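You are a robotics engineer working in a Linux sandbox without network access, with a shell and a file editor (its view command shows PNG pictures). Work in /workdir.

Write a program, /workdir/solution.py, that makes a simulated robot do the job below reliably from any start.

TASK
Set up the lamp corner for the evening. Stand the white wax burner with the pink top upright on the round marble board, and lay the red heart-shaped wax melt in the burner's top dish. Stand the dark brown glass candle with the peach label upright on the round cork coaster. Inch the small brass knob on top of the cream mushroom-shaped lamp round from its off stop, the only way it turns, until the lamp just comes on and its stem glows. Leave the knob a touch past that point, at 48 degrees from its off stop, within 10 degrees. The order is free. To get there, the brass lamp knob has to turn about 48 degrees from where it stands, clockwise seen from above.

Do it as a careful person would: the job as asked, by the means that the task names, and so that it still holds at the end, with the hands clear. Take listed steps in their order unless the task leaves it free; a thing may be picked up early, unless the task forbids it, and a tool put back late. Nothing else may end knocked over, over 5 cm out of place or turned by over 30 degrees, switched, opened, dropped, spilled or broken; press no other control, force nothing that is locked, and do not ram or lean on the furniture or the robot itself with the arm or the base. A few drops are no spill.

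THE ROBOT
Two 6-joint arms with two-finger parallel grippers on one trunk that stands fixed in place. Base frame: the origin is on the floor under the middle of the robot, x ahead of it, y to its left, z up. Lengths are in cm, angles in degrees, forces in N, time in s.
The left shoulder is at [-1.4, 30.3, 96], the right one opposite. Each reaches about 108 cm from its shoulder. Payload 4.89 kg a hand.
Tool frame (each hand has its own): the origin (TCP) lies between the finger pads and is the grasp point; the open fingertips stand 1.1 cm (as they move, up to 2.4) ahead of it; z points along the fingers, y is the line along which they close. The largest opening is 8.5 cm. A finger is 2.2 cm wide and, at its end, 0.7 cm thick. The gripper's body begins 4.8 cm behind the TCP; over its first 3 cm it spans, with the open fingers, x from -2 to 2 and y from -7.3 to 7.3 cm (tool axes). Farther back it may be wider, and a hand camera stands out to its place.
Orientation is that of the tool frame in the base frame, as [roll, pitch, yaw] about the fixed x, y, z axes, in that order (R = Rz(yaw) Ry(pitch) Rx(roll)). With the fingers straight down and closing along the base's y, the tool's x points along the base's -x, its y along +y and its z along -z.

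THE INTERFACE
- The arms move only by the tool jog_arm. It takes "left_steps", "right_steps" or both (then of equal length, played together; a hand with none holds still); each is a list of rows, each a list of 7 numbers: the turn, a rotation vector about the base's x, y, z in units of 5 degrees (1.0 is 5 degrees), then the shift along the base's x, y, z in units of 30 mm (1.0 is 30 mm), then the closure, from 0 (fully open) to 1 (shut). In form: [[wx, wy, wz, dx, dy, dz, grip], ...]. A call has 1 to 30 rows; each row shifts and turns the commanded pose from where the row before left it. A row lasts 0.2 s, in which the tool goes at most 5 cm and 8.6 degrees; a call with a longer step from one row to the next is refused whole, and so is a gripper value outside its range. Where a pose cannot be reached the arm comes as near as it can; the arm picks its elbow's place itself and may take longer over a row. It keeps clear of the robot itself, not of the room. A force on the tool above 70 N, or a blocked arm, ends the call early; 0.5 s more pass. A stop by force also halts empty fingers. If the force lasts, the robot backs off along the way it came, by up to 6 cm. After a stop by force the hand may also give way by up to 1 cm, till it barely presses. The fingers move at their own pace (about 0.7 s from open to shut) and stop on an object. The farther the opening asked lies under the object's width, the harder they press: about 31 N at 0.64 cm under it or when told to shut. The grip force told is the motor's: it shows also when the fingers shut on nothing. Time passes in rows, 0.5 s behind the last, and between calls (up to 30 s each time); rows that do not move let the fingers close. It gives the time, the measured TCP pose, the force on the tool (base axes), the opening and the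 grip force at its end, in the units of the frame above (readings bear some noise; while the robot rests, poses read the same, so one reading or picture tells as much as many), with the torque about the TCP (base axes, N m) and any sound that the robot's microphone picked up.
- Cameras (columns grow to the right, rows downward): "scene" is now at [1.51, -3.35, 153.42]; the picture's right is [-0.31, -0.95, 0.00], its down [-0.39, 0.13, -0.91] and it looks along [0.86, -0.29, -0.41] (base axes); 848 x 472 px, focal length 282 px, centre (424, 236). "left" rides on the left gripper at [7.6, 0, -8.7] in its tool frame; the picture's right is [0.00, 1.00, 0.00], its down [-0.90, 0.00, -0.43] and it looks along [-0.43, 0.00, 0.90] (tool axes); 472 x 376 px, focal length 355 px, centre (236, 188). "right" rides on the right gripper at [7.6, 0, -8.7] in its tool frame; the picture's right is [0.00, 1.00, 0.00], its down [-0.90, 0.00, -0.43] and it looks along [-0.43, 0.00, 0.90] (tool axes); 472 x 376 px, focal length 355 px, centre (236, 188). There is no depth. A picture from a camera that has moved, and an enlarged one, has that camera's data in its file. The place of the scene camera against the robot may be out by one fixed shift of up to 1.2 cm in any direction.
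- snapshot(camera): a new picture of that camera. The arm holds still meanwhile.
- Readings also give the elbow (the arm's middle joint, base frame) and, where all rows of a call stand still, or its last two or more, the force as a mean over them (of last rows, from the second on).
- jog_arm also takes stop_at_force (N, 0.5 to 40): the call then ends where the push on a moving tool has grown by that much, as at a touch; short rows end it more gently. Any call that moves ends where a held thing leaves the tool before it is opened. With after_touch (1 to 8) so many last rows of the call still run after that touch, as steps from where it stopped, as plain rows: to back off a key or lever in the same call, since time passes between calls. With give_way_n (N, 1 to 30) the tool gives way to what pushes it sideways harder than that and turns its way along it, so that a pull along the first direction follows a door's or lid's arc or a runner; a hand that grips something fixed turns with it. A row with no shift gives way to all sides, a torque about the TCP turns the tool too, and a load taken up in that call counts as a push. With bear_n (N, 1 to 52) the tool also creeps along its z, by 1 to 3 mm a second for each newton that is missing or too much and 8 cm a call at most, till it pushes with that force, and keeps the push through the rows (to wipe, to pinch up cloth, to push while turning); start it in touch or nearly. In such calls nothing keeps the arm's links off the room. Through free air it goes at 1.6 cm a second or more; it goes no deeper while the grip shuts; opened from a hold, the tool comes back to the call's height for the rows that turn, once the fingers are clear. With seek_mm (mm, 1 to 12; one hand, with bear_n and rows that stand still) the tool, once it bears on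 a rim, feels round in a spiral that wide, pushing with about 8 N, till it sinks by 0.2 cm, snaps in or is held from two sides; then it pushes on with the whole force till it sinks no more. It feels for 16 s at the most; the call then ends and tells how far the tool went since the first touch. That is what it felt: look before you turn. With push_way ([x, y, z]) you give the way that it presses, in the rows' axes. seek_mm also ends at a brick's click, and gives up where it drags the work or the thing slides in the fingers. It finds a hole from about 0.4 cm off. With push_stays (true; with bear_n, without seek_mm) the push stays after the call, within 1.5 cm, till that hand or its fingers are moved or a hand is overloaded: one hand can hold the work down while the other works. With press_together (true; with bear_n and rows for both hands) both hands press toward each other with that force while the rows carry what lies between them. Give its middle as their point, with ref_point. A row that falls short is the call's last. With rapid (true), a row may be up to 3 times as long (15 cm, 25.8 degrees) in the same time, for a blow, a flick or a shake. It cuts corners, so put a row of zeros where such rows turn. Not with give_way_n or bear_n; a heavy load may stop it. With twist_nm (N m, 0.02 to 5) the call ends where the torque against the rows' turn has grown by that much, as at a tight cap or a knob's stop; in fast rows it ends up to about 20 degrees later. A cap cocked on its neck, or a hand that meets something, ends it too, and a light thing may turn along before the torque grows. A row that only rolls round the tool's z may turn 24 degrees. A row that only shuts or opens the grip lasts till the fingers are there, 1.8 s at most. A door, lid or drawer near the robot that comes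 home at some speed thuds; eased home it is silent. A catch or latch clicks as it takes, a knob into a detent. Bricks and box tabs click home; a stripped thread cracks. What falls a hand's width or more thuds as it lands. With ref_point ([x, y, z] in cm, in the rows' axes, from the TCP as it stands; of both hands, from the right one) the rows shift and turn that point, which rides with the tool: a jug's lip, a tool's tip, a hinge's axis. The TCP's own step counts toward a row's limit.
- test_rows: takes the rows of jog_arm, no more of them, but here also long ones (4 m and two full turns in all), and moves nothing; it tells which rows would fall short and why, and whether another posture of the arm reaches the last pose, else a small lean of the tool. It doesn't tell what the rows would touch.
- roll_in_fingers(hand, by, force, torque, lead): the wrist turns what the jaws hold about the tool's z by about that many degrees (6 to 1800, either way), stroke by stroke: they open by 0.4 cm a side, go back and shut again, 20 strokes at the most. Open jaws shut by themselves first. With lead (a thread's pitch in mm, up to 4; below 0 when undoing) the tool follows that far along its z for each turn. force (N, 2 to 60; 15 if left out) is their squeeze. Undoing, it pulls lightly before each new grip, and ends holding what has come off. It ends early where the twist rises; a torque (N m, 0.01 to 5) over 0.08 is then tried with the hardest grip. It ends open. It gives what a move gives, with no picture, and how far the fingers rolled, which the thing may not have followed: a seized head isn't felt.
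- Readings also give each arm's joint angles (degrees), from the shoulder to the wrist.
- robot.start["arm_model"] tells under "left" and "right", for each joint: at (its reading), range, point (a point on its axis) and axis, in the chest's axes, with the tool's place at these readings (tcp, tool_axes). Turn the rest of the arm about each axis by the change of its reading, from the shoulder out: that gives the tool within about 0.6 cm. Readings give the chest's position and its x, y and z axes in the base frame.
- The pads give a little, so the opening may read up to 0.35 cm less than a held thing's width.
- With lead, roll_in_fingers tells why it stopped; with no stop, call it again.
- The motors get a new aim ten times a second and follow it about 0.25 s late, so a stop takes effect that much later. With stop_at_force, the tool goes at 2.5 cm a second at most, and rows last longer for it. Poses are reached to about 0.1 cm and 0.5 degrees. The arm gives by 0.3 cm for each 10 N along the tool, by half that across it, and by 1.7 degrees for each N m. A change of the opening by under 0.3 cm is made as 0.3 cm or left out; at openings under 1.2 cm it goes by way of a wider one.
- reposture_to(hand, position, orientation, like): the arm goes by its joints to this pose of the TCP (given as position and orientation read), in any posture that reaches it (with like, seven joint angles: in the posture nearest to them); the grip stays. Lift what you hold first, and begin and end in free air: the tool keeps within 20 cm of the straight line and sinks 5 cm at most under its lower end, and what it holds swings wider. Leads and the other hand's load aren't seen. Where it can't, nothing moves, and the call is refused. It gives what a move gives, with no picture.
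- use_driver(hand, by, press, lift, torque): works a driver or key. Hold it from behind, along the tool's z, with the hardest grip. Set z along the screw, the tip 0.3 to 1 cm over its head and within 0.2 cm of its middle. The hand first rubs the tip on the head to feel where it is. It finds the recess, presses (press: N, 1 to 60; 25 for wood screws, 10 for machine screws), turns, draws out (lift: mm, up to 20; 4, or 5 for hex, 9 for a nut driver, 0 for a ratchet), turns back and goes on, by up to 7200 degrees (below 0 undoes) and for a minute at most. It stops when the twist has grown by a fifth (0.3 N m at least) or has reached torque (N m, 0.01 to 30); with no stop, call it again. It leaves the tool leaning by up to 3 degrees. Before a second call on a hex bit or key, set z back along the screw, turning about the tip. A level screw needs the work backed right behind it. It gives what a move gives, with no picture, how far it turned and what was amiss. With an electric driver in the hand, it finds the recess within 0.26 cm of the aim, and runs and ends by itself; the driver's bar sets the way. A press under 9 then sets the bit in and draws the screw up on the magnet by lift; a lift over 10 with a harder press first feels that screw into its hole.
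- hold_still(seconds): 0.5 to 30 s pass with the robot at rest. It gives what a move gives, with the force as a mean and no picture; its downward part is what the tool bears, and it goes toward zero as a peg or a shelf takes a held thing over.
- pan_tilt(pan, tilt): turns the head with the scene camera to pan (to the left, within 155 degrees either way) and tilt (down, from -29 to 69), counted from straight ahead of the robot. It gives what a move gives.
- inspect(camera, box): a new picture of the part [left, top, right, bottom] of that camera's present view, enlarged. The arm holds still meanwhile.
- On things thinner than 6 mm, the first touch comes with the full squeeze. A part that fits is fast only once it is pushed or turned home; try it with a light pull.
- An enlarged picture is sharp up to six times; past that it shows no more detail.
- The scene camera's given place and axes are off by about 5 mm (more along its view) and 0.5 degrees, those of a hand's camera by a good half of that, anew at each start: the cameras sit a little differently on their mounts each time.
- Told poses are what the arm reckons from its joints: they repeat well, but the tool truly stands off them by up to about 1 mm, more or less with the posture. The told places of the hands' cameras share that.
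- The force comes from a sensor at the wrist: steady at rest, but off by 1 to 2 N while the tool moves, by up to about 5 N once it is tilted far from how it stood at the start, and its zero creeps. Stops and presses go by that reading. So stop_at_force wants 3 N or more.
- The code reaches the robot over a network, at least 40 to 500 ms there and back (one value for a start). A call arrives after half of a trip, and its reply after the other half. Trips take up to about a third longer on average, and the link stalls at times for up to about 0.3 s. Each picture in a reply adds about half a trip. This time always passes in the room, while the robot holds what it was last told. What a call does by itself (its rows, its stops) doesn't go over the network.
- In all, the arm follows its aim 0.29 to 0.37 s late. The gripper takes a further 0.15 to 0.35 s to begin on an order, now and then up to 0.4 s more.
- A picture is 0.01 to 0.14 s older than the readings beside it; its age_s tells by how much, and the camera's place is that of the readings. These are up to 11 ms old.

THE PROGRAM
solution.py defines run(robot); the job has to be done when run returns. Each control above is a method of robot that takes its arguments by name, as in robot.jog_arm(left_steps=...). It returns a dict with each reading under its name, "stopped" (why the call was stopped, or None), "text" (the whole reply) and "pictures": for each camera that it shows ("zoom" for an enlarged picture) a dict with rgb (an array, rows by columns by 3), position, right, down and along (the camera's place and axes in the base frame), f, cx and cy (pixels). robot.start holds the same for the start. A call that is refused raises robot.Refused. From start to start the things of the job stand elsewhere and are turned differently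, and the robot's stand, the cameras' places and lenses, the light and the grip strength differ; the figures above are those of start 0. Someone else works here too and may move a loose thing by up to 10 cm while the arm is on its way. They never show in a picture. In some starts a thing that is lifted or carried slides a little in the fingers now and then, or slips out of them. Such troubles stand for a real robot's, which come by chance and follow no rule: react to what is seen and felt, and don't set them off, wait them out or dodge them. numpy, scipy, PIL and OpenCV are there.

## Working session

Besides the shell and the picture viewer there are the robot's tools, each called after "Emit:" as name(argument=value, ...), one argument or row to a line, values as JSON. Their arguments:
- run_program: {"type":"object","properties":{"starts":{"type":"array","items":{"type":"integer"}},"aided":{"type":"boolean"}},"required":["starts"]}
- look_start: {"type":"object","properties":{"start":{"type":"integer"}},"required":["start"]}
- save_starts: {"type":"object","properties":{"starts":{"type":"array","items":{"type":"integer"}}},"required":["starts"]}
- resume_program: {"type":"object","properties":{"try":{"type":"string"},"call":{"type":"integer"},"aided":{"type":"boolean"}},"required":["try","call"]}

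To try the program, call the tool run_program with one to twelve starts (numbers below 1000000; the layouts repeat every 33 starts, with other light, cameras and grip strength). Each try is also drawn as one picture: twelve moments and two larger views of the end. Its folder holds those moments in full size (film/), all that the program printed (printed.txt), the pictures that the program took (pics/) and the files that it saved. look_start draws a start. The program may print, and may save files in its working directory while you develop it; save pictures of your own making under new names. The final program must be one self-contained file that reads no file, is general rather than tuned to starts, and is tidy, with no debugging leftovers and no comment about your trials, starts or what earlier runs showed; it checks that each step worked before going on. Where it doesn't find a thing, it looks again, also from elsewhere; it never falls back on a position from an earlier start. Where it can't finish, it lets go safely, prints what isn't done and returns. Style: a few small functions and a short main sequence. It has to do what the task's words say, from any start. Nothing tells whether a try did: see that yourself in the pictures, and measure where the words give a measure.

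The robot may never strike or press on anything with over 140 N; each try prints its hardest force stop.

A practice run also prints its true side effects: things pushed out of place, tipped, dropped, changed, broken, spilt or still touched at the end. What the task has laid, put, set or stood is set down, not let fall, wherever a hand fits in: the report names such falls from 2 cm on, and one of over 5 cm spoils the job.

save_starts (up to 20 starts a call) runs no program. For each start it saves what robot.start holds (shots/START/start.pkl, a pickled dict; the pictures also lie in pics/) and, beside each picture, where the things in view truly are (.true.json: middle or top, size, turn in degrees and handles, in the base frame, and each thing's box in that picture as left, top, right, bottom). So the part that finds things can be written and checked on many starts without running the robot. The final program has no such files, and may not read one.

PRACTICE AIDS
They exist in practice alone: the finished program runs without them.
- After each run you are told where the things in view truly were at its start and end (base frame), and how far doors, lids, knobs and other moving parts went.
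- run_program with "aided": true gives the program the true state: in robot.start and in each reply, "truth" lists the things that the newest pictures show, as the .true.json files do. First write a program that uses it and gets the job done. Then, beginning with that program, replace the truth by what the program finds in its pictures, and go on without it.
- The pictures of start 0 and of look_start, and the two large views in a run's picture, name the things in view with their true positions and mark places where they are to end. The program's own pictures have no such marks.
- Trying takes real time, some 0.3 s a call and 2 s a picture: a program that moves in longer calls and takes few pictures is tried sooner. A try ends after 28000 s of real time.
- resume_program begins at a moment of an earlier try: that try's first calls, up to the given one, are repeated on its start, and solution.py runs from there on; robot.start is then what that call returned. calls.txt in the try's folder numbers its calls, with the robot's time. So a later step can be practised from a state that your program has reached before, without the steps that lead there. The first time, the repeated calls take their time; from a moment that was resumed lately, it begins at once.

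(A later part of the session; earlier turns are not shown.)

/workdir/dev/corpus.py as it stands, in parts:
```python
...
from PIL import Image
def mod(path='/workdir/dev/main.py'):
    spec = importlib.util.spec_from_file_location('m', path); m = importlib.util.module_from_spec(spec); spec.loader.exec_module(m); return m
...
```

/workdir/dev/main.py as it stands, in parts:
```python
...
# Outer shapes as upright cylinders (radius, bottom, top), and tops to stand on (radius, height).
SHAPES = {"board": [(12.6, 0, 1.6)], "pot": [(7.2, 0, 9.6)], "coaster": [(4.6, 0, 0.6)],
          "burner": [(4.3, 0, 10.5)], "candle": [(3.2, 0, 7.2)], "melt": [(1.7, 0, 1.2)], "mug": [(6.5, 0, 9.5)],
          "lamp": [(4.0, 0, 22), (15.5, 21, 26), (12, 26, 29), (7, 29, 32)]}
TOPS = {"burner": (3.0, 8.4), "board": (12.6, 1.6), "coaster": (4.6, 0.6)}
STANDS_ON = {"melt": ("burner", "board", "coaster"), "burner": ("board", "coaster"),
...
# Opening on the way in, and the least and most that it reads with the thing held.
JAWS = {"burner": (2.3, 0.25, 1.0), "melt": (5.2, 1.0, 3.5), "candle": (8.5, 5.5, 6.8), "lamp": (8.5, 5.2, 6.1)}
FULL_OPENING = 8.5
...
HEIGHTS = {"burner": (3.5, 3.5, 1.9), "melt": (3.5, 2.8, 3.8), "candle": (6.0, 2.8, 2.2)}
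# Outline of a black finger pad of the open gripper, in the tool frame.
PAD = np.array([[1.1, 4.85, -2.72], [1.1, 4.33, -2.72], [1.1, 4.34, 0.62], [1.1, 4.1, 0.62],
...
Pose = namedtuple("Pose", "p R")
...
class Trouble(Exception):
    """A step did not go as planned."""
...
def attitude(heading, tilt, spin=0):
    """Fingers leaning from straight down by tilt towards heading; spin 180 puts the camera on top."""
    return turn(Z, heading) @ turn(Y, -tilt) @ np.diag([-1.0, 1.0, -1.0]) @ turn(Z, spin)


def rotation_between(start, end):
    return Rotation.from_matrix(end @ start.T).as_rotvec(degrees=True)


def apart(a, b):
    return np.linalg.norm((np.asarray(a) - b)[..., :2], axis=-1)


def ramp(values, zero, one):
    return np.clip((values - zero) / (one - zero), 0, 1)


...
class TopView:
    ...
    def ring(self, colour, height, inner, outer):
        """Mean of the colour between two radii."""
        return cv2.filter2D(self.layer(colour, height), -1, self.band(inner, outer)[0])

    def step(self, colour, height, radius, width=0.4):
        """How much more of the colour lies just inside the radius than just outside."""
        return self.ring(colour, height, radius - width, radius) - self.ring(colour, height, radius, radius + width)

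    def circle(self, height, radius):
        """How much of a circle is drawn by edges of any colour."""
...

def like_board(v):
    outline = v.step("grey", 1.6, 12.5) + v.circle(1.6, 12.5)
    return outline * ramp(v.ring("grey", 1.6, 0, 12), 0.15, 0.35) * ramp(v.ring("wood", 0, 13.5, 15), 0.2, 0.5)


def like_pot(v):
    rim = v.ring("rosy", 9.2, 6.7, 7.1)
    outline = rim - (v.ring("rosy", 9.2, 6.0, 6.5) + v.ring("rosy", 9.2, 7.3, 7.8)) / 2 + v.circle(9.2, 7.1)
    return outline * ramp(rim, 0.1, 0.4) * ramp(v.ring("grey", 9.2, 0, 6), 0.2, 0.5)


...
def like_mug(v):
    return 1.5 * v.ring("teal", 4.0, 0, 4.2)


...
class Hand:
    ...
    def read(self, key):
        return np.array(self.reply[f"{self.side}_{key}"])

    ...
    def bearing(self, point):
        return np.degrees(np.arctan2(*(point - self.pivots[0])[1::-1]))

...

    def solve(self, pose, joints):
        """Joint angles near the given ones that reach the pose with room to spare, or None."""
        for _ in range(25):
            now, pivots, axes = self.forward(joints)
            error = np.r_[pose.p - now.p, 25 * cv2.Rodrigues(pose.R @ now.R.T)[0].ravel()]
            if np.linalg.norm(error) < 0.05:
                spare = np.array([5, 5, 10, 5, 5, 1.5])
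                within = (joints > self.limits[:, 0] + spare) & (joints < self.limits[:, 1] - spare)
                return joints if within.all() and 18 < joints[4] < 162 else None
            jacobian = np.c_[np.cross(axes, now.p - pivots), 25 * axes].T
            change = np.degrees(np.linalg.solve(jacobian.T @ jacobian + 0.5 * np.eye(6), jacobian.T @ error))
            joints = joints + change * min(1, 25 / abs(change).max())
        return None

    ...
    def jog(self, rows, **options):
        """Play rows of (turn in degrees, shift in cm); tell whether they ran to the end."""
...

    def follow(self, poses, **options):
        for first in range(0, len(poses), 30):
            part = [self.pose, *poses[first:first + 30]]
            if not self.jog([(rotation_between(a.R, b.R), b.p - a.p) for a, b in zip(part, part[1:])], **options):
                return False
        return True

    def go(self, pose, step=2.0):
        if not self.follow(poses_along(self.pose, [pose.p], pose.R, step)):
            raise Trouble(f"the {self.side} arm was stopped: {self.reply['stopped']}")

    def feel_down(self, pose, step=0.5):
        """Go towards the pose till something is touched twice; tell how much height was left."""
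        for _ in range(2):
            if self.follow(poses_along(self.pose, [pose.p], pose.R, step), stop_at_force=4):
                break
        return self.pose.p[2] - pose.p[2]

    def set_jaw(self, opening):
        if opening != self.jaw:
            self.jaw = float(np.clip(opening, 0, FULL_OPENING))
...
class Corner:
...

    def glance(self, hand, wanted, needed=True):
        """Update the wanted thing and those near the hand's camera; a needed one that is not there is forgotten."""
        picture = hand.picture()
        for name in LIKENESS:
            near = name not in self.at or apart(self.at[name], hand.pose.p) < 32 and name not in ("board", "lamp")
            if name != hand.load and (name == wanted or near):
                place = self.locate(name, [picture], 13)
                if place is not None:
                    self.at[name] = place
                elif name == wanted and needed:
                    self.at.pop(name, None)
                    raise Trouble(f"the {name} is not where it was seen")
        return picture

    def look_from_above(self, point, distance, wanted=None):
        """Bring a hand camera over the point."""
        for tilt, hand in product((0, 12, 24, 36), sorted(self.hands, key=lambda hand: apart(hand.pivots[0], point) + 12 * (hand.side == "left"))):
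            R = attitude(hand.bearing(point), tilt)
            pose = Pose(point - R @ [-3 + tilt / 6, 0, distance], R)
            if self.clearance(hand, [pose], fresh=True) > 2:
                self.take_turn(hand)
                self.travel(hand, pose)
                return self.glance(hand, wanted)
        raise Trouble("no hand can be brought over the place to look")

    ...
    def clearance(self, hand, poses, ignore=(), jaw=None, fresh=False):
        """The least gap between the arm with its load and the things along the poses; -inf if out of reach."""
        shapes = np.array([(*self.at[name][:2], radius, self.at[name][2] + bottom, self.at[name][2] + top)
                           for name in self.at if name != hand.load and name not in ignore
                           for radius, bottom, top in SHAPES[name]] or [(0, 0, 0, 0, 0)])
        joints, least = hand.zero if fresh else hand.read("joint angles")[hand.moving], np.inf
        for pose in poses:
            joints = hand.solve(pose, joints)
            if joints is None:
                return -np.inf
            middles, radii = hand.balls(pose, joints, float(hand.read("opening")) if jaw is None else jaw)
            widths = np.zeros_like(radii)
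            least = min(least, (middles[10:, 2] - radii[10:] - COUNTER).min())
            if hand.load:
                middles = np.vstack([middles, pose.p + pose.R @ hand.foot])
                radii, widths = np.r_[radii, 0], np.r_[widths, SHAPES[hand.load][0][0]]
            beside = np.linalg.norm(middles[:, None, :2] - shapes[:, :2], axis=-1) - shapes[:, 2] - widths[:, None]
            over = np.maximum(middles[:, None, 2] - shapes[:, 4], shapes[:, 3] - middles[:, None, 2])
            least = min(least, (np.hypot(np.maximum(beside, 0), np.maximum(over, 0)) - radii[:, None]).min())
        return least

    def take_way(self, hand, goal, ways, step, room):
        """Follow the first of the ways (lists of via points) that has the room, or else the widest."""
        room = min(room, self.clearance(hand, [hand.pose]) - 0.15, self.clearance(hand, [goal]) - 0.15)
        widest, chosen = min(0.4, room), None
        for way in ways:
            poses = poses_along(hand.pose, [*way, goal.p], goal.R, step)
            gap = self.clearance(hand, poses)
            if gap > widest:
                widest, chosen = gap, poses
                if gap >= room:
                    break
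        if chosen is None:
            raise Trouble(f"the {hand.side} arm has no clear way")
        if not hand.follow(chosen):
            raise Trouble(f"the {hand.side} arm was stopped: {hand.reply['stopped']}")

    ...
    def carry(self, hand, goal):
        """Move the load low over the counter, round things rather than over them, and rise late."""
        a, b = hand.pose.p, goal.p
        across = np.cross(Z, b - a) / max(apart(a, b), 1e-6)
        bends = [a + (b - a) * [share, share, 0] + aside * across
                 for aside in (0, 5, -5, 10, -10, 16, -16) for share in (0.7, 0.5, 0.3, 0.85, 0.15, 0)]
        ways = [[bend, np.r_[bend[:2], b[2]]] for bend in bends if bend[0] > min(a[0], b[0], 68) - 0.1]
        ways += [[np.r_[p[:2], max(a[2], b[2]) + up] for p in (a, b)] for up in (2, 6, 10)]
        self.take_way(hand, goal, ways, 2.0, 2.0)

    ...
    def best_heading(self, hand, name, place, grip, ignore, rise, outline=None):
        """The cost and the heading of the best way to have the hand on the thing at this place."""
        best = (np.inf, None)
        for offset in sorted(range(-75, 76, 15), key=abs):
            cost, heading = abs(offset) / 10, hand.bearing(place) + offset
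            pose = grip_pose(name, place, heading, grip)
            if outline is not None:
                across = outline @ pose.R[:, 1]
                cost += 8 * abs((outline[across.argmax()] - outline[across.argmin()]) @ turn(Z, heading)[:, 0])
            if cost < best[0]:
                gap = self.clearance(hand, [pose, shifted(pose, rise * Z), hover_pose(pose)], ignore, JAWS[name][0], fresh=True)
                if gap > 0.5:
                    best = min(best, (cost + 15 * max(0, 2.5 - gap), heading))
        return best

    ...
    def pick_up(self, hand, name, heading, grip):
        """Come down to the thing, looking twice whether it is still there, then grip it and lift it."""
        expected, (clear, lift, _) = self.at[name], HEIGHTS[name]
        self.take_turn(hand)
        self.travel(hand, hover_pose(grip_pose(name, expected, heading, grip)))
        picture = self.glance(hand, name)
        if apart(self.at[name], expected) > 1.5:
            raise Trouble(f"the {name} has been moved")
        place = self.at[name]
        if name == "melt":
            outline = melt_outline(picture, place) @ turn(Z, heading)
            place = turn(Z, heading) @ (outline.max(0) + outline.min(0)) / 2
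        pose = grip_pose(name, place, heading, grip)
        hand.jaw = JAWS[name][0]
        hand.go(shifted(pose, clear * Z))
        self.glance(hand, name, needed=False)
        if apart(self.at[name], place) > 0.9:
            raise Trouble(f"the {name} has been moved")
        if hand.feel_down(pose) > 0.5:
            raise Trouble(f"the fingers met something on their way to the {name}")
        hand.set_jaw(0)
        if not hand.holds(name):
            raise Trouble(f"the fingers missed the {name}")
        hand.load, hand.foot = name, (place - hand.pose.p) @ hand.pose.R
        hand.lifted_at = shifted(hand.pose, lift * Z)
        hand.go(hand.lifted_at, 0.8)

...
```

```bash
cd /workdir && cat > dev/ed.py <<'E'
s=open('/workdir/dev/main.py').read()
def cut(a,b,new):
    global s
    i=s.index(a); j=s.index(b,i) if b else len(s)
    s=s[:i]+new+s[j:]
def rep(a,b):
    global s
    assert s.count(a)==1,(a,s.count(a))
    s=s.replace(a,b)
def save():
    open('/workdir/dev/main.py','w').write(s); open('/workdir/solution.py','w').write(s+open('/workdir/dev/debug.py').read()); compile(s,'m','exec')
E
cd dev && python3 - <<'E'
from ed import *
cut("def like_board(v):","def like_pot",'''def like_board(v):
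    outline = v.step("grey", 1.6, 12.75) + 1.3 * v.circle(1.6, 12.75)
    return outline * ramp(v.ring("grey", 1.6, 0, 12), 0.1, 0.25) * ramp(v.ring("wood", 0, 13.5, 15), 0.15, 0.4)


''')
rep('''    return 1.5 * v.ring("teal", 4.0, 0, 4.2)''','''    return v.ring("teal", 4.0, 0, 3.8) + v.step("teal", 0.5, 3.6, 0.6) + v.step("teal", 8.0, 3.75, 0.6)''')
rep('"board": [(12.6, 0, 1.6)]','"board": [(12.8, 0, 1.6)]')
rep('"board": (12.6, 1.6)','"board": (12.8, 1.6)')
rep('"mug": [(6.5, 0, 9.5)]','"mug": [(6.0, 0, 8.5)]')
rep('"candle": (8.5, 5.5, 6.8)','"candle": (8.5, 6.0, 6.8)')
rep('''    def solve(self, pose, joints):
        """Joint angles near the given ones that reach the pose with room to spare, or None."""''','''    def solve(self, pose, joints, spare):
        """Joint angles near the given ones that reach the pose and keep off their limits by spare, or None."""''')
rep('''                spare = np.array([5, 5, 10, 5, 5, 1.5])
''','')
rep('''        joints, least = hand.zero if fresh else hand.read("joint angles")[hand.moving], np.inf
        for pose in poses:
            joints = hand.solve(pose, joints)
''','''        joints, spare = (hand.zero, PLAN_SPARE) if planning else (hand.read("joint angles")[hand.moving], MOVE_SPARE)
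        least = np.inf
        for pose in poses:
            joints = hand.solve(pose, joints, spare)
''')
import ed; ed.s=ed.s.replace("fresh=","planning=")
rep('''# Outline of a black''','''# How far the joints keep off their limits in a pose that is planned ahead, and on a move.
PLAN_SPARE, MOVE_SPARE = np.array([10, 10, 22, 10, 10, 5]), np.array([5, 5, 8, 5, 5, 1.5])
# Outline of a black''')
cut('    def follow(self','    def go(self','''    def follow(self, poses, **options):
        for first in range(0, len(poses), 30):
            part = [self.pose, *poses[first:first + 30]]
            if not self.jog([(rotation_between(a.R, b.R), b.p - a.p) for a, b in zip(part, part[1:])], **options):
                return False
        return True

    def follow_in_legs(self, poses):
        """Rest after each short leg, and feel whether the load has slid down onto something."""
        upward = np.inf
        for leg in [[self.pose], *(poses[first:first + 2] for first in range(0, len(poses), 2))]:
            if not self.follow(leg + leg[-1:] * 2):
                return False
            before, upward = upward, self.read("mean force")[2]
            if upward > before + 2:
                self.lifted_at = None
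                raise Trouble(f"the {self.load} has slid down in the fingers")
        return True

''')
rep('''        if not hand.follow(chosen):
''','''        if not (hand.follow_in_legs if hand.load == "candle" else hand.follow)(chosen):
''')
rep("self.take_way(hand, goal, ways, 2.0, 2.0)","self.take_way(hand, goal, ways, 1.7, 2.0)")
rep('''            if hand.load:
                with suppress''','''            if hand.load and hand.lifted_at:
                with suppress''')
cut('        for tilt, hand in product((0, 12, 24, 36)','            pose = Pose(point','''        hands = sorted(self.hands, key=lambda hand: apart(hand.pivots[0], point) + 12 * (hand.side == "left"))
        for aside, tilt, hand in product((0, 30, -30), (0, 12, 24, 36, 50), hands):
            R = attitude(hand.bearing(point) + aside, tilt)
''')
rep("if gap > 0.5:","if gap > -1.0:")
rep("self.glance(hand, name, needed=False)","self.glance(hand, name)")
rep("def glance(self, hand, wanted, needed=True):","def glance(self, hand, wanted):")
rep("a needed one that is not there is forgotten","if the wanted one is not there, it is forgotten")
rep("elif name == wanted and needed:","elif name == wanted:")
save()
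E
cd ..; time timeout 570 python3 dev/margins.py board,mug -v; python3 /tmp/mug.py | tail -9 | cut -c1-34 | tr '\n' ' '
```

```text
board zoom n 150 true pct [0.63 0.66 0.68 0.7  0.74 0.78] false [0.41 0.39 0.38 0.34 0.32 0.32 0.32 0.31]
   low: 008_start10/116_zoom(k18)0.63 008_start10/078_zoom(k11)0.63 008_start10/007_zoom(k-1)0.64 008_start9/079_zoom(k11)0.66 008_start15/007_zoom(k-1)0.66 008_start9/121_zoom(k18)0.66
   false: 009_start70006/007_zoom[107. -35.  91.] 009_start70006/117_zoom[107. -35.  91.] 009_start70006/118_zoom[107. -35.  91.] 009_start300007/079_zoom[107. -31.  91.]
board hand n 224 true pct [0.   0.14 0.16 0.25 0.95 1.09] false [0.44 0.42 0.4  0.39 0.39 0.38 0.38 0.37]
   low: 009_start300007/032_right(k4)0.00 007_start4/025_right(k3)0.01 009_start300007/024_right(k3)0.02 007_start3/024_right(k3)0.12 006_start0/064_right(k10)0.14 009_start123456/024_right(k3)0.14
   false: 008_start13/011_right[ 88. -48.  91.] 009_start300007/011_right[ 88. -43.  91.] 009_start123456/011_right[ 83. -43.  91.] 009_start300007/041_right[ 88. -43.  91.]
mug zoom n 75 true pct [0.97 0.98 1.03 1.05 1.08 1.12] false [0.64 0.63 0.54 0.5  0.49 0.48 0.47 0.46]
   low: 008_start17/115_zoom(k18)0.97 008_start17/077_zoom(k11)0.98 008_start17/006_zoom(k-1)0.98 008_start8/118_zoom(k18)1.02 008_start7/115_zoom(k18)1.04 008_start8/006_zoom(k-1)1.04
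   false: 009_start52/077_zoom[80. 22. 91.] 009_start52/117_zoom[80. 22. 91.] 009_start52/006_zoom[83. 21. 91.] 008_start12/077_zoom[82. 24. 91.]
mug hand n 4 true pct [0.74 0.74 0.74 0.74 0.76 0.79] false [0.67 0.51 0.46 0.44 0.38 0.35 0.32 0.31]
   low: 008_start14/124_left(k19)0.74 008_start14/198_left(k31)0.77 008_start13/016_right(k2)0.81 009_start70006/016_right(k2)0.88
   false: 009_start52/095_right[85. 20. 91.] 008_start8/095_right[89. 21. 91.] 009_start52/097_right[83. 18. 91.] 009_start300007/097_left[91. 30. 91.]
art615588/pics/019_right.png 1.33  art615588/pics/050_right.png 1.17  art615588/pics/181_right.png 0.95  art615588/pics/188_right.png 1.15  art615588/pics/234_right.png 1.0 [ art826000/pics/011_right.png 0.63  art826000/pics/050_right.png 0.87  art826000/pics/176_right.png 0.68  art826000/pics/215_right.png 0.8 [ 
real	1m7.789s
user	2m7.007s
sys	0m1.758s
```

```bash
cd /workdir && wc -l dev/main.py dev/debug.py solution.py && cat dev/main.py
```

```text
  772 dev/main.py
   61 dev/debug.py
  833 solution.py
 1666 total
"""Set up the lamp corner: burner on the board, melt in the burner, candle on the coaster, lamp on.

Lengths are in cm and angles in degrees, in the base frame. A thing's place is the middle of its foot.
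"""
from collections import namedtuple
from contextlib import suppress
from itertools import product

import cv2
import numpy as np
from scipy.ndimage import map_coordinates
from scipy.spatial.transform import Rotation

X, Y, Z = np.eye(3)
COUNTER = 91.0
WORK_MIDDLE, WORK_HALF = np.array([82.0, -18.0, COUNTER]), np.array([30.0, 48.0])
SCENE_VIEWS = ([[54, 26, 91], [54, -6, 91], [104, 30, 102], [104, -14, 102]],
               [[54, 0, 91], [54, -32, 91], [104, -4, 102], [104, -45, 102]],
               [[56, -22, 91], [56, -58, 91], [100, -20, 129], [100, -62, 129]])
SCENE_ERROR = 3.0
KNOB_GOAL, KNOB_NEAR, KNOB_STROKE, KNOB_TOP, KNOB_TILT = 48.0, 3.0, 25.0, 32.0, 70.0

# Outer shapes as upright cylinders (radius, bottom, top), and tops to stand on (radius, height).
SHAPES = {"board": [(12.8, 0, 1.6)], "pot": [(7.2, 0, 9.6)], "coaster": [(4.6, 0, 0.6)],
          "burner": [(4.3, 0, 10.5)], "candle": [(3.2, 0, 7.2)], "melt": [(1.7, 0, 1.2)], "mug": [(6.0, 0, 8.5)],
          "lamp": [(4.0, 0, 22), (15.5, 21, 26), (12, 26, 29), (7, 29, 32)]}
TOPS = {"burner": (3.0, 8.4), "board": (12.8, 1.6), "coaster": (4.6, 0.6)}
STANDS_ON = {"melt": ("burner", "board", "coaster"), "burner": ("board", "coaster"),
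             "candle": ("board", "coaster"), "pot": ("board",)}
# Opening on the way in, and the least and most that it reads with the thing held.
JAWS = {"burner": (2.3, 0.25, 1.0), "melt": (5.2, 1.0, 3.5), "candle": (8.5, 6.0, 6.8), "lamp": (8.5, 5.2, 6.1)}
FULL_OPENING = 8.5
# Heights over the grip: where the fingertips clear the thing, of the lift, and of the arrival over the new spot.
HEIGHTS = {"burner": (3.5, 3.5, 1.9), "melt": (3.5, 2.8, 3.8), "candle": (6.0, 2.8, 2.2)}
# How far the joints keep off their limits in a pose that is planned ahead, and on a move.
PLAN_SPARE, MOVE_SPARE = np.array([10, 10, 22, 10, 10, 5]), np.array([5, 5, 8, 5, 5, 1.5])
# Outline of a black finger pad of the open gripper, in the tool frame.
PAD = np.array([[1.1, 4.85, -2.72], [1.1, 4.33, -2.72], [1.1, 4.34, 0.62], [1.1, 4.1, 0.62],
                [-0.85, 4.25, 1.0], [-1.07, 4.25, 0.72], [-1.07, 4.25, -1.5]])

Pose = namedtuple("Pose", "p R")
Grip = namedtuple("Grip", "tilt side")


class Trouble(Exception):
    """A step did not go as planned."""


# ---------------------------------------------------------------- geometry

def turn(axis, degrees):
    return cv2.Rodrigues(np.radians(degrees) * np.asarray(axis, float))[0]


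def attitude(heading, tilt, spin=0):
    """Fingers leaning from straight down by tilt towards heading; spin 180 puts the camera on top."""
    return turn(Z, heading) @ turn(Y, -tilt) @ np.diag([-1.0, 1.0, -1.0]) @ turn(Z, spin)


def rotation_between(start, end):
    return Rotation.from_matrix(end @ start.T).as_rotvec(degrees=True)


def apart(a, b):
    return np.linalg.norm((np.asarray(a) - b)[..., :2], axis=-1)


def ramp(values, zero, one):
    return np.clip((values - zero) / (one - zero), 0, 1)


def shifted(pose, by):
    return Pose(pose.p + by, pose.R)


def poses_along(start, points, end_R, step):
    """Poses a row apart on the straight legs through the points, with a rest at each corner."""
    corners = np.array([start.p, *points])
    lengths = np.linalg.norm(np.diff(corners, axis=0), axis=1) + 1e-6
    shares = np.r_[0, np.cumsum(lengths)] / lengths.sum()
    swing = rotation_between(start.R, end_R)
    poses = []
    for i, length in enumerate(lengths):
        rows = max(length / step, np.linalg.norm(swing) * (shares[i + 1] - shares[i]) / 7)
        for t in [*np.linspace(0, 1, int(rows) + 2)[1:], 1]:
            poses.append(Pose(corners[i] + t * (corners[i + 1] - corners[i]),
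                              turn(swing, shares[i] + t * (shares[i + 1] - shares[i])) @ start.R))
    return poses


# ---------------------------------------------------------------- seeing

def project(picture, points):
    d = np.asarray(points, float) - picture["position"]
    depth = np.maximum(d @ picture["along"], 1e-3)
    return np.stack([picture["cx"] + picture["f"] * (d @ picture["right"]) / depth,
                     picture["cy"] + picture["f"] * (d @ picture["down"]) / depth], -1)


def colours(picture):
    """Per pixel: how far it belongs to each colour class (0 to 1), and logarithmic brightness."""
    if "colours" not in picture:
        rgb = cv2.GaussianBlur(picture["rgb"].astype(np.float32), (0, 0), 0.7) / 255
        hue, sat, val = cv2.split(cv2.cvtColor(rgb, cv2.COLOR_RGB2HSV))
        hue = (hue + 90) % 360 - 90
        lit, log = ramp(val, 0.06, 0.12), np.log(rgb + 0.04)
        rosy = ramp(hue, 17, 10) * ramp(hue, -45, -30) * ramp(sat, 0.25, 0.38) * lit
        picture["colours"] = {
            "rosy": rosy,
            "red": rosy * ramp(sat, 0.6, 0.74),
            "wood": ramp(hue, 10, 17) * ramp(hue, 44, 36) * ramp(sat, 0.38, 0.52) * lit,
            "yellow": ramp(hue, 26, 34) * ramp(hue, 75, 62) * ramp(sat, 0.45, 0.6) * lit,
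            "teal": ramp(hue, 120, 145) * ramp(hue, 215, 195) * ramp(sat, 0.25, 0.4) * lit,
            "grey": ramp(sat, 0.58, 0.45) * lit,
            "cool": np.clip(log[..., 1] - log[..., 0], -0.7, 0),
            "light": log[..., 0],
            "log": log,
            "seen": np.ones_like(val)}
    return picture["colours"]


class TopView:
    """A picture redrawn on level planes. Each measure is a map over the places where a thing might stand."""

    def __init__(self, picture, middle, half, cell):
        self.picture, self.floor, self.cell = picture, middle[2], cell
        xs, ys = (m + np.arange(-h, h + cell / 2, cell) for m, h in zip(middle, np.broadcast_to(half, 2)))
        self.places = np.stack(np.meshgrid(xs, ys, [self.floor], indexing="ij"), -1)[:, :, 0]
        self.pixels = {}

    def layer(self, colour, height):
        if height not in self.pixels:
            self.pixels[height] = project(self.picture, self.places + height * Z).astype(np.float32) - 0.5
        border = cv2.BORDER_REPLICATE if colour in ("cool", "light", "log") else cv2.BORDER_CONSTANT
        return cv2.remap(colours(self.picture)[colour], self.pixels[height], None, cv2.INTER_LINEAR, borderMode=border)

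    def band(self, inner, outer):
        n = int(outer / self.cell) + 1
        x, y = np.mgrid[-n:n + 1, -n:n + 1] * self.cell
        r, soft = np.hypot(x, y), self.cell / 2
        weight = ramp(outer - r, -soft, soft) * ramp(r - inner, -soft, soft)
        return weight / weight.sum(), np.arctan2(y, x)

    def ring(self, colour, height, inner, outer):
        """Mean of the colour between two radii."""
        return cv2.filter2D(self.layer(colour, height), -1, self.band(inner, outer)[0])

    def step(self, colour, height, radius, width=0.4):
        """How much more of the colour lies just inside the radius than just outside."""
        return self.ring(colour, height, radius - width, radius) - self.ring(colour, height, radius, radius + width)

    def circle(self, height, radius):
        """How much of a circle is drawn by edges of any colour."""
        layer = self.layer("log", height)
        gx, gy = (cv2.Sobel(layer, -1, *order) / (8 * self.cell) for order in ((0, 1), (1, 0)))
        xx, yy, xy = ((a * b).sum(-1) for a, b in ((gx, gx), (gy, gy), (gx, gy)))
        weight, angle = self.band(radius - 0.06, radius + 0.06)
        return (cv2.filter2D((xx - yy) / (xx + yy + 0.6), -1, weight * np.cos(2 * angle))
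                + cv2.filter2D(2 * xy / (xx + yy + 0.6), -1, weight * np.sin(2 * angle)))


def like_board(v):
    outline = v.step("grey", 1.6, 12.75) + 1.3 * v.circle(1.6, 12.75)
    return outline * ramp(v.ring("grey", 1.6, 0, 12), 0.1, 0.25) * ramp(v.ring("wood", 0, 13.5, 15), 0.15, 0.4)


def like_pot(v):
    rim = v.ring("rosy", 9.2, 6.7, 7.1)
    outline = rim - (v.ring("rosy", 9.2, 6.0, 6.5) + v.ring("rosy", 9.2, 7.3, 7.8)) / 2 + v.circle(9.2, 7.1)
    return outline * ramp(rim, 0.1, 0.4) * ramp(v.ring("grey", 9.2, 0, 6), 0.2, 0.5)


def like_coaster(v):
    line = v.ring("cool", 0.6, 3.72, 3.98)
    contrast = np.minimum(line - v.ring("cool", 0.6, 3.3, 3.6), line - v.ring("cool", 0.6, 4.1, 4.45))
    return 9 * contrast * ramp(v.ring("wood", 0.6, 4.1, 4.5), 0.2, 0.5)


def like_burner(v):
    outline = v.step("rosy", 10.5, 4.25) + v.step("rosy", 6.1, 4.2) + v.step("yellow", 8.4, 2.83) + v.circle(10.5, 4.25)
    return outline / 2 * ramp(v.ring("yellow", 8.4, 1.5, 2.8), 0.03, 0.15) * ramp(v.ring("rosy", 10.5, 3.8, 4.2), 0.3, 0.6)


def like_candle(v):
    outline = v.circle(7.2, 2.8) + v.circle(5.8, 2.5) + v.circle(0.2, 3.15) - v.step("light", 7.2, 2.8, 0.25)
    dark = v.ring("light", 5.0, 3.5, 5.5) - v.ring("light", 6.2, 2.6, 3.1)
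    return (outline / 2 * ramp(v.ring("grey", 5.8, 0, 2.4), 0.2, 0.5) * ramp(dark, 0, 0.3)
            * ramp(v.ring("wood", 3.0, 4.5, 6.0), 0.15, 0.45))


def like_melt(v):
    round_it = {colour: v.ring(colour, 0.6, 2.0, 2.6) for colour in ("red", "rosy", "seen")}
    return v.ring("red", 0.6, 0, 1.3) - 2 * round_it["red"] - round_it["rosy"] - (1 - round_it["seen"])


def like_mug(v):
    return v.ring("teal", 4.0, 0, 3.8) + v.step("teal", 0.5, 3.6, 0.6) + v.step("teal", 8.0, 3.75, 0.6)


def like_lamp(v):
    knob = v.step("yellow", KNOB_TOP, 2.65, 0.3) + v.step("yellow", KNOB_TOP - 1.5, 2.85, 0.3)
    return 2 * knob * ramp(v.ring("yellow", 31.2, 0, 2.5), 0.3, 0.6) * ramp(v.ring("grey", 29, 5, 9), 0.2, 0.5)


LIKENESS = {"board": like_board, "pot": like_pot, "mug": like_mug, "burner": like_burner,
            "coaster": like_coaster, "candle": like_candle, "melt": like_melt, "lamp": like_lamp}
LIKE_ENOUGH = 0.4


def best_match(name, picture, middle, radius, cell, taken=()):
    """The score and the place of the best likeness within the radius round middle, at its height."""
    view = TopView(picture, middle, radius + SHAPES[name][0][0] + 6, cell)
    allowed = (apart(view.places, middle) <= radius) & (abs(view.places - WORK_MIDDLE)[..., :2] < WORK_HALF).all(-1)
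    for place, size in taken:
        allowed &= apart(view.places, place) > size
    scores = np.where(allowed, LIKENESS[name](view), 0)
    best = np.unravel_index(scores.argmax(), scores.shape)
    return scores[best], view.places[best].copy()


def find(name, pictures, regions, taken):
    """The thing's place in the first region where a picture shows it, or None. Regions are (middle, radius)."""
    for middle, radius in regions:
        matches = [(*best_match(name, picture, middle, radius, 0.2, taken), picture) for picture in pictures]
        score, place, picture = max(matches, key=lambda match: match[0])
        if score > LIKE_ENOUGH:
            return best_match(name, picture, place, 0.4, 0.05)[1]
    return None


def brightness(picture, points):
    return map_coordinates(colours(picture)["light"], np.moveaxis(project(picture, points) - 0.5, -1, 0)[::-1], order=1)


def mount_error(picture, pose):
    """How far a hand camera sits off its told place (tool axes), from where it sees the open fingers."""
    light, shift = colours(picture)["light"], np.zeros(3)
    shares = np.linspace(0.2, 0.8, 6)[:, None, None, None]
    for step, pixels in ((0.12, 1.7), (0.02, 0.9)):
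        shifts, score = shift + np.mgrid[-10:11, -10:11, -10:11].reshape(3, -1).T * step, 0
        for pad in (PAD, PAD[::-1] * [1, -1, 1]):
            corners = project(picture, pose.p + (pad - shifts[:, None]) @ pose.R.T) - 0.5
            sides = np.diff(corners, axis=1)
            out = sides[..., ::-1] * [-pixels, pixels] / np.linalg.norm(sides, axis=-1, keepdims=True)
            edge = corners[:, :-1] + shares * sides
            outer, inner = (map_coordinates(light, (edge + s * out).T[::-1], order=1) for s in (1, -1))
            score = score + np.tanh(2 * (outer - inner)).mean((0, 2)) / 2
        shift = shifts[score.argmax()]
    return shift if score.max() > 0.4 else None


def melt_outline(picture, place):
    """Points round the melt's footprint."""
    view = TopView(picture, place, 2.4, 0.04)
    inside = np.minimum(view.layer("red", 0.15), view.layer("red", 1.05)) > 0.4
    contours = cv2.findContours(inside.astype(np.uint8), cv2.RETR_EXTERNAL, cv2.CHAIN_APPROX_NONE)[0]
    if not contours:
        raise Trouble("the melt's outline is not clear")
    columns, rows = max(contours, key=cv2.contourArea)[:, 0].T
    return view.places[rows, columns]


def pointer_bearing(picture, lamp):
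    """Direction of the dark line on the knob, counted clockwise from above."""
    angles, radii = np.radians(np.arange(360.0)), np.linspace(1.0, 2.2, 13)[:, None, None]
    points = lamp + KNOB_TOP * Z + radii * np.stack([np.cos(angles), -np.sin(angles), 0 * angles], -1)
    light = brightness(picture, points).mean(0)
    dark = np.median(light) - light
    if dark.max() < 0.2:
        raise Trouble("the knob's pointer is not to be seen")
    return np.angle(np.sum(np.maximum(dark - dark.max() / 2, 0) * np.exp(1j * angles)), deg=True)


def stem_glows(picture, lamp):
    """Whether the lamp's stem is clearly brighter than its shade."""
    stem, shade = (np.median(brightness(picture, lamp + np.linspace(low * Z, high * Z, 9))) for low, high in ((10, 17), (25, 28)))
    return stem - shade > 0.2


# ---------------------------------------------------------------- arms

class Hand:
    """One arm with its gripper and camera: readings, kinematics and plain moves."""

    def __init__(self, robot, side):
        self.robot, self.side, self.reply = robot, side, robot.start
        model = robot.start["arm_model"][side]
        self.moving = np.any(model["axis"], axis=1)
        self.axes, self.pivots, self.zero, self.limits = (
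            np.array(model[key], float)[self.moving] for key in ("axis", "point", "at", "range"))
        self.axes /= np.linalg.norm(self.axes, axis=1, keepdims=True)
        self.pivots += robot.start["chest position"]
        self.tool = Pose(np.add(model["tcp"], robot.start["chest position"]), np.transpose(model["tool_axes"]))
        outward = np.sign(self.pivots[0, 1])
        self.parked = Pose(self.pivots[0] + [26, 10 * outward, 32], attitude(0, 0))
        self.jaw, self.camera_shift = FULL_OPENING, None
        self.load = self.foot = self.lifted_at = None

    def read(self, key):
        return np.array(self.reply[f"{self.side}_{key}"])

    @property
    def pose(self):
        return Pose(self.read("position"), Rotation.from_euler("xyz", self.read("orientation"), degrees=True).as_matrix())

    def bearing(self, point):
        return np.degrees(np.arctan2(*(point - self.pivots[0])[1::-1]))

    def forward(self, joints):
        """The tool's pose, and the joints' pivots and axes."""
        R, t, pivots, axes = np.eye(3), np.zeros(3), [], []
        for axis, pivot, angle in zip(self.axes, self.pivots, joints - self.zero):
< truncated lines 318-477 >
...int) + aside, tilt)
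            pose = Pose(point - R @ [-3 + tilt / 6, 0, distance], R)
            if self.clearance(hand, [pose], planning=True) > 2:
                self.take_turn(hand)
                self.travel(hand, pose)
                return self.glance(hand, wanted)
        raise Trouble("no hand can be brought over the place to look")

    def look_at(self, name):
        """Measure a thing's place from close by, searching the counter for it if need be."""
        for x, y in product((68, 90), (-12, 10, -34)):
            if name not in self.at:
                self.look_from_above(np.array([x, y, COUNTER]), 32)
        if name not in self.at:
            raise Trouble(f"the {name} is nowhere to be seen")
        distance = {"board": 30, "pot": 30, "burner": 24, "candle": 22}.get(name, 19)
        return self.look_from_above(self.at[name], distance, name)

    def clearance(self, hand, poses, ignore=(), jaw=None, planning=False):
        """The least gap between the arm with its load and the things along the poses; -inf if out of reach."""
        shapes = np.array([(*self.at[name][:2], radius, self.at[name][2] + bottom, self.at[name][2] + top)
                           for name in self.at if name != hand.load and name not in ignore
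                           for radius, bottom, top in SHAPES[name]] or [(0, 0, 0, 0, 0)])
        joints, spare = (hand.zero, PLAN_SPARE) if planning else (hand.read("joint angles")[hand.moving], MOVE_SPARE)
        least = np.inf
        for pose in poses:
            joints = hand.solve(pose, joints, spare)
            if joints is None:
                return -np.inf
            middles, radii = hand.balls(pose, joints, float(hand.read("opening")) if jaw is None else jaw)
            widths = np.zeros_like(radii)
            least = min(least, (middles[10:, 2] - radii[10:] - COUNTER).min())
            if hand.load:
                middles = np.vstack([middles, pose.p + pose.R @ hand.foot])
                radii, widths = np.r_[radii, 0], np.r_[widths, SHAPES[hand.load][0][0]]
            beside = np.linalg.norm(middles[:, None, :2] - shapes[:, :2], axis=-1) - shapes[:, 2] - widths[:, None]
            over = np.maximum(middles[:, None, 2] - shapes[:, 4], shapes[:, 3] - middles[:, None, 2])
            least = min(least, (np.hypot(np.maximum(beside, 0), np.maximum(over, 0)) - radii[:, None]).min())
        return least

    def take_way(self, hand, goal, ways, step, room):
        """Follow the first of the ways (lists of via points) that has the room, or else the widest."""
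        room = min(room, self.clearance(hand, [hand.pose]) - 0.15, self.clearance(hand, [goal]) - 0.15)
        widest, chosen = min(0.4, room), None
        for way in ways:
            poses = poses_along(hand.pose, [*way, goal.p], goal.R, step)
            gap = self.clearance(hand, poses)
            if gap > widest:
                widest, chosen = gap, poses
                if gap >= room:
                    break
        if chosen is None:
            raise Trouble(f"the {hand.side} arm has no clear way")
        if not (hand.follow_in_legs if hand.load == "candle" else hand.follow)(chosen):
            raise Trouble(f"the {hand.side} arm was stopped: {hand.reply['stopped']}")

    def travel(self, hand, goal):
        """Move the empty hand, by way of higher and nearer points if things are in the way."""
        start = hand.pose
        ways = [[]] + [[pose.p + up * Z - back * turn(Z, hand.bearing(pose.p))[:, 0] for pose in (start, goal)]
                       for up, back in ((6, 3), (12, 8), (4, 14), (20, 16), (10, 28))]
        self.take_way(hand, goal, ways, 4.0, 4.0)

    def carry(self, hand, goal):
        """Move the load low over the counter, round things rather than over them, and rise late."""
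        a, b = hand.pose.p, goal.p
        across = np.cross(Z, b - a) / max(apart(a, b), 1e-6)
        bends = [a + (b - a) * [share, share, 0] + aside * across
                 for aside in (0, 5, -5, 10, -10, 16, -16) for share in (0.7, 0.5, 0.3, 0.85, 0.15, 0)]
        ways = [[bend, np.r_[bend[:2], b[2]]] for bend in bends if bend[0] > min(a[0], b[0], 68) - 0.1]
        ways += [[np.r_[p[:2], max(a[2], b[2]) + up] for p in (a, b)] for up in (2, 6, 10)]
        self.take_way(hand, goal, ways, 1.7, 2.0)

    def park(self, hands):
        for hand in hands:
            if np.linalg.norm(hand.pose.p - hand.parked.p) > 1:
                if hand.pose.R[2, 0] > 0.3:
                    self.travel(hand, Pose(hand.parked.p + 24 * X, attitude(0, 20, 90)))
                self.travel(hand, hand.parked)

    def take_turn(self, hand):
        self.park([other for other in self.hands if other is not hand])

    def best_heading(self, hand, name, place, grip, ignore, rise, outline=None):
        """The cost and the heading of the best way to have the hand on the thing at this place."""
        best = (np.inf, None)
        for offset in sorted(range(-75, 76, 15), key=abs):
            cost, heading = abs(offset) / 10, hand.bearing(place) + offset
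            pose = grip_pose(name, place, heading, grip)
            if outline is not None:
                across = outline @ pose.R[:, 1]
                cost += 8 * abs((outline[across.argmax()] - outline[across.argmin()]) @ turn(Z, heading)[:, 0])
            if cost < best[0]:
                gap = self.clearance(hand, [pose, shifted(pose, rise * Z), hover_pose(pose)], ignore, JAWS[name][0], planning=True)
                if gap > -1.0:
                    best = min(best, (cost + 15 * max(0, 2.5 - gap), heading))
        return best

    def plan(self, name, support, spot, outline):
        """The hand, the grip and the headings with which the thing is best taken and set down."""
        under = [top for top in STANDS_ON[name] if top in self.at and apart(self.at[top], self.at[name]) < TOPS[top][0]]
        rider = ["melt"] if name == "burner" and "melt" in self.at and apart(self.at["melt"], self.at[name]) < 3 else []
        best = (np.inf,)
        for tilt, hand, side in product(range(0, 56, 5), self.hands, (1, -1) if name == "burner" else (0,)):
            grip = Grip(tilt, side)
            if tilt / 2 < best[0]:
                cost_to, to = self.best_heading(hand, name, spot, grip, [name, support, *rider], 2.5)
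                if tilt / 2 + cost_to < best[0]:
                    cost_from, start = self.best_heading(hand, name, self.at[name], grip, [name, *under, *rider], 3.5, outline)
                    best = min(best, (tilt / 2 + cost_to + cost_from, hand, grip, start, to), key=lambda plan: plan[0])
        if best[0] == np.inf:
            raise Trouble(f"no hand can bring the {name} to the {support}")
        return best[1:]

    def pick_up(self, hand, name, heading, grip):
        """Come down to the thing, looking twice whether it is still there, then grip it and lift it."""
        expected, (clear, lift, _) = self.at[name], HEIGHTS[name]
        self.take_turn(hand)
        self.travel(hand, hover_pose(grip_pose(name, expected, heading, grip)))
        picture = self.glance(hand, name)
        if apart(self.at[name], expected) > 1.5:
            raise Trouble(f"the {name} has been moved")
        place = self.at[name]
        if name == "melt":
            outline = melt_outline(picture, place) @ turn(Z, heading)
            place = turn(Z, heading) @ (outline.max(0) + outline.min(0)) / 2
        pose = grip_pose(name, place, heading, grip)
        hand.jaw = JAWS[name][0]
        hand.go(shifted(pose, clear * Z))
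        self.glance(hand, name)
        if apart(self.at[name], place) > 0.9:
            raise Trouble(f"the {name} has been moved")
        if hand.feel_down(pose) > 0.5:
            raise Trouble(f"the fingers met something on their way to the {name}")
        hand.set_jaw(0)
        if not hand.holds(name):
            raise Trouble(f"the fingers missed the {name}")
        hand.load, hand.foot = name, (place - hand.pose.p) @ hand.pose.R
        hand.lifted_at = shifted(hand.pose, lift * Z)
        hand.go(hand.lifted_at, 0.8)

    def set_down(self, hand, support, spot_on, heading, grip):
        """Carry the load over its spot, look whether that is still there, and lower it till it stands."""
        name, arrival = hand.load, HEIGHTS[hand.load][2]
        for _ in range(3):
            spot = spot_on(self)
            self.carry(hand, grip_pose(name, spot + arrival * Z, heading, grip))
            self.glance(hand, None if support == "board" else support)
            if apart(spot_on(self), spot) < 1.0:
                break
        spot = spot_on(self)
        hand.go(grip_pose(name, spot + arrival * Z, heading, grip), 0.8)
        if not 0.5 < hand.feel_down(grip_pose(name, spot - 1.0 * Z, heading, grip), 0.3) < arrival + 0.3:
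            hand.go(shifted(hand.pose, arrival * Z), 0.8)
            raise Trouble(f"the {name} did not touch down at the height of the {support}")
        self.at[name] = spot
        self.let_go(hand)
        self.glance(hand, name)

    def let_go(self, hand):
        """Open the fingers a little, and draw the hand up and back."""
        pose, play, hand.load = hand.pose, 0.9 if hand.load == "melt" else 1.8, None
        hand.set_jaw(max(hand.jaw, hand.read("opening") + play))
        hand.go(shifted(pose, 3.5 * Z), 1.0)
        hand.jaw = FULL_OPENING
        hand.go(hover_pose(pose))

    def recover(self):
        """Put what is still held back where it came from, and get the hands free."""
        for hand in self.hands:
            if hand.load and hand.lifted_at:
                with suppress(Trouble):
                    hand.jog([(0 * Z, 0 * Z)])
                    self.carry(hand, hand.lifted_at)
            if hand.load:
                foot = hand.pose.p + hand.pose.R @ hand.foot
                hand.feel_down(shifted(hand.pose, (COUNTER - 1.0 - foot[2]) * Z), 0.3)
            if hand.jaw < FULL_OPENING or hand.pose.p[2] < COUNTER + 14:
                self.let_go(hand)


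# ---------------------------------------------------------------- the steps

def align_head(corner):
    """Correct the scene camera's told place by the pot, as a hand camera sees it."""
    rough = corner.at.get("pot")
    if rough is not None:
        corner.look_at("pot")
        ray, error = rough + 9.2 * Z - corner.overview[0]["position"], corner.at["pot"] - rough
        if np.linalg.norm(error) > 8:
            raise Trouble("the pot has been moved")
        corner.head_shift = error - ray * (error @ ray) / (ray @ ray)
        corner.at.clear()
    return True


def spot_on_board(corner):
    """The most central place on the board that leaves a gap to the pot."""
    offsets = np.mgrid[-7:7.1:0.25, -7:7.1:0.25, 0:1].reshape(3, -1).T
    places = corner.top_of("board") + offsets[np.argsort(abs(offsets).max(1) + 0.1 * apart(offsets, 0 * Z))]
    return places[np.argmax(apart(places, corner.at["pot"]) > 13.6)] if "pot" in corner.at else places[0]


def put(corner, name, support, spot_on, tolerance):
    """Bring the thing onto its support; tell whether it stood there already."""
    corner.look_at(support)
    picture = corner.look_at(name)
    if abs(corner.at[name][2] - corner.top_of(support)[2]) < 0.1 and apart(corner.at[name], corner.at[support]) < tolerance:
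        return True
    outline = melt_outline(picture, corner.at[name]) if name == "melt" else None
    hand, grip, heading_from, heading_to = corner.plan(name, support, spot_on(corner), outline)
    corner.pick_up(hand, name, heading_from, grip)
    corner.set_down(hand, support, spot_on, heading_to, grip)
    return False


def stand_burner(corner):
    return put(corner, "burner", "board", spot_on_board, 7.5)


def lay_melt(corner):
    return put(corner, "melt", "burner", lambda corner: corner.top_of("burner"), 2.2)


def stand_candle(corner):
    return put(corner, "candle", "coaster", lambda corner: corner.top_of("coaster"), 1.2)


def knob_pose(corner, hand, heading, back=0.0, up=0.0):
    R = attitude(hand.bearing(corner.at["lamp"]) + heading, KNOB_TILT, 180)
    return Pose(corner.at["lamp"] + (KNOB_TOP + 0.15 + up) * Z - back * R[:, 2], R)


def knob_angle(corner, hand):
    """Look at the knob from close by; tell how far it stands from its off stop."""
    hand.go(knob_pose(corner, hand, 22, 6, 3.5), 3.0)
    bearing = pointer_bearing(corner.glance(hand, "lamp"), corner.at["lamp"])
    if corner.off_bearing is None:
        corner.off_bearing = bearing
    return (bearing - corner.off_bearing + 180) % 360 - 180


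def inch_knob(corner, hand, by):
    """One stroke: take the knob by its sides and swing the hand slowly round the knob's axis."""
    heading = 22 + by / 2
    hand.go(knob_pose(corner, hand, heading, 0, 2.2))
    if hand.feel_down(knob_pose(corner, hand, heading)) < 0.4:
        hand.set_jaw(0)
        if hand.holds("lamp"):
            rows = int(abs(by) / 2) + 1
            hand.jog([(-by / rows * Z, 0 * Z)] * rows, twist_nm=0.8)
        hand.set_jaw(FULL_OPENING)
    hand.go(shifted(hand.pose, 2.2 * Z), 1.0)


def light_lamp(corner):
    """Inch the knob to its goal; tell whether it stood there already, with the stem glowing."""
    hand = corner.hands[0]
    if "lamp" not in corner.at:
        raise Trouble("the lamp is nowhere to be seen")
    if abs(KNOB_GOAL - corner.knob) < KNOB_NEAR and stem_glows(corner.overview[-1], corner.at["lamp"]):
        return True
    corner.travel(hand, Pose(hand.parked.p + 24 * X, attitude(0, 20, 90)))
    corner.travel(hand, knob_pose(corner, hand, 22, 22, 6))
    corner.glance(hand, "lamp")
    for _ in range(6):
        corner.knob = knob_angle(corner, hand)
        if abs(KNOB_GOAL - corner.knob) < KNOB_NEAR:
            break
        inch_knob(corner, hand, np.clip(KNOB_GOAL - corner.knob, -KNOB_STROKE, KNOB_STROKE))
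    hand.go(knob_pose(corner, hand, 22, 22, 6), 3.0)
    return False


STEPS = {"the burner on the board": stand_burner, "the melt in the burner's dish": lay_melt,
         "the candle on the coaster": stand_candle, "the lamp lit, with its knob at 48 degrees": light_lamp}


def attempt(corner, step):
    """Work on a step till a look confirms it; tell how many rounds of work it took, or None."""
    for rounds in range(6):
        try:
            corner.recover()
            corner.survey()
            if step(corner):
                return rounds
        except (Trouble, corner.robot.Refused) as trouble:
            print(f"Trying again: {trouble}")
    return None


def run(robot):
    corner = Corner(robot)
    attempt(corner, align_head)
    for _ in range(3):
        rounds = {aim: attempt(corner, step) for aim, step in STEPS.items()}
        if not any(rounds.values()):
            break
    attempt(corner, lambda corner: True)
    undone = [aim for aim in STEPS if rounds[aim] is None]
    print("Not done: " + "; ".join(undone) if undone else "The lamp corner is set up.")
```

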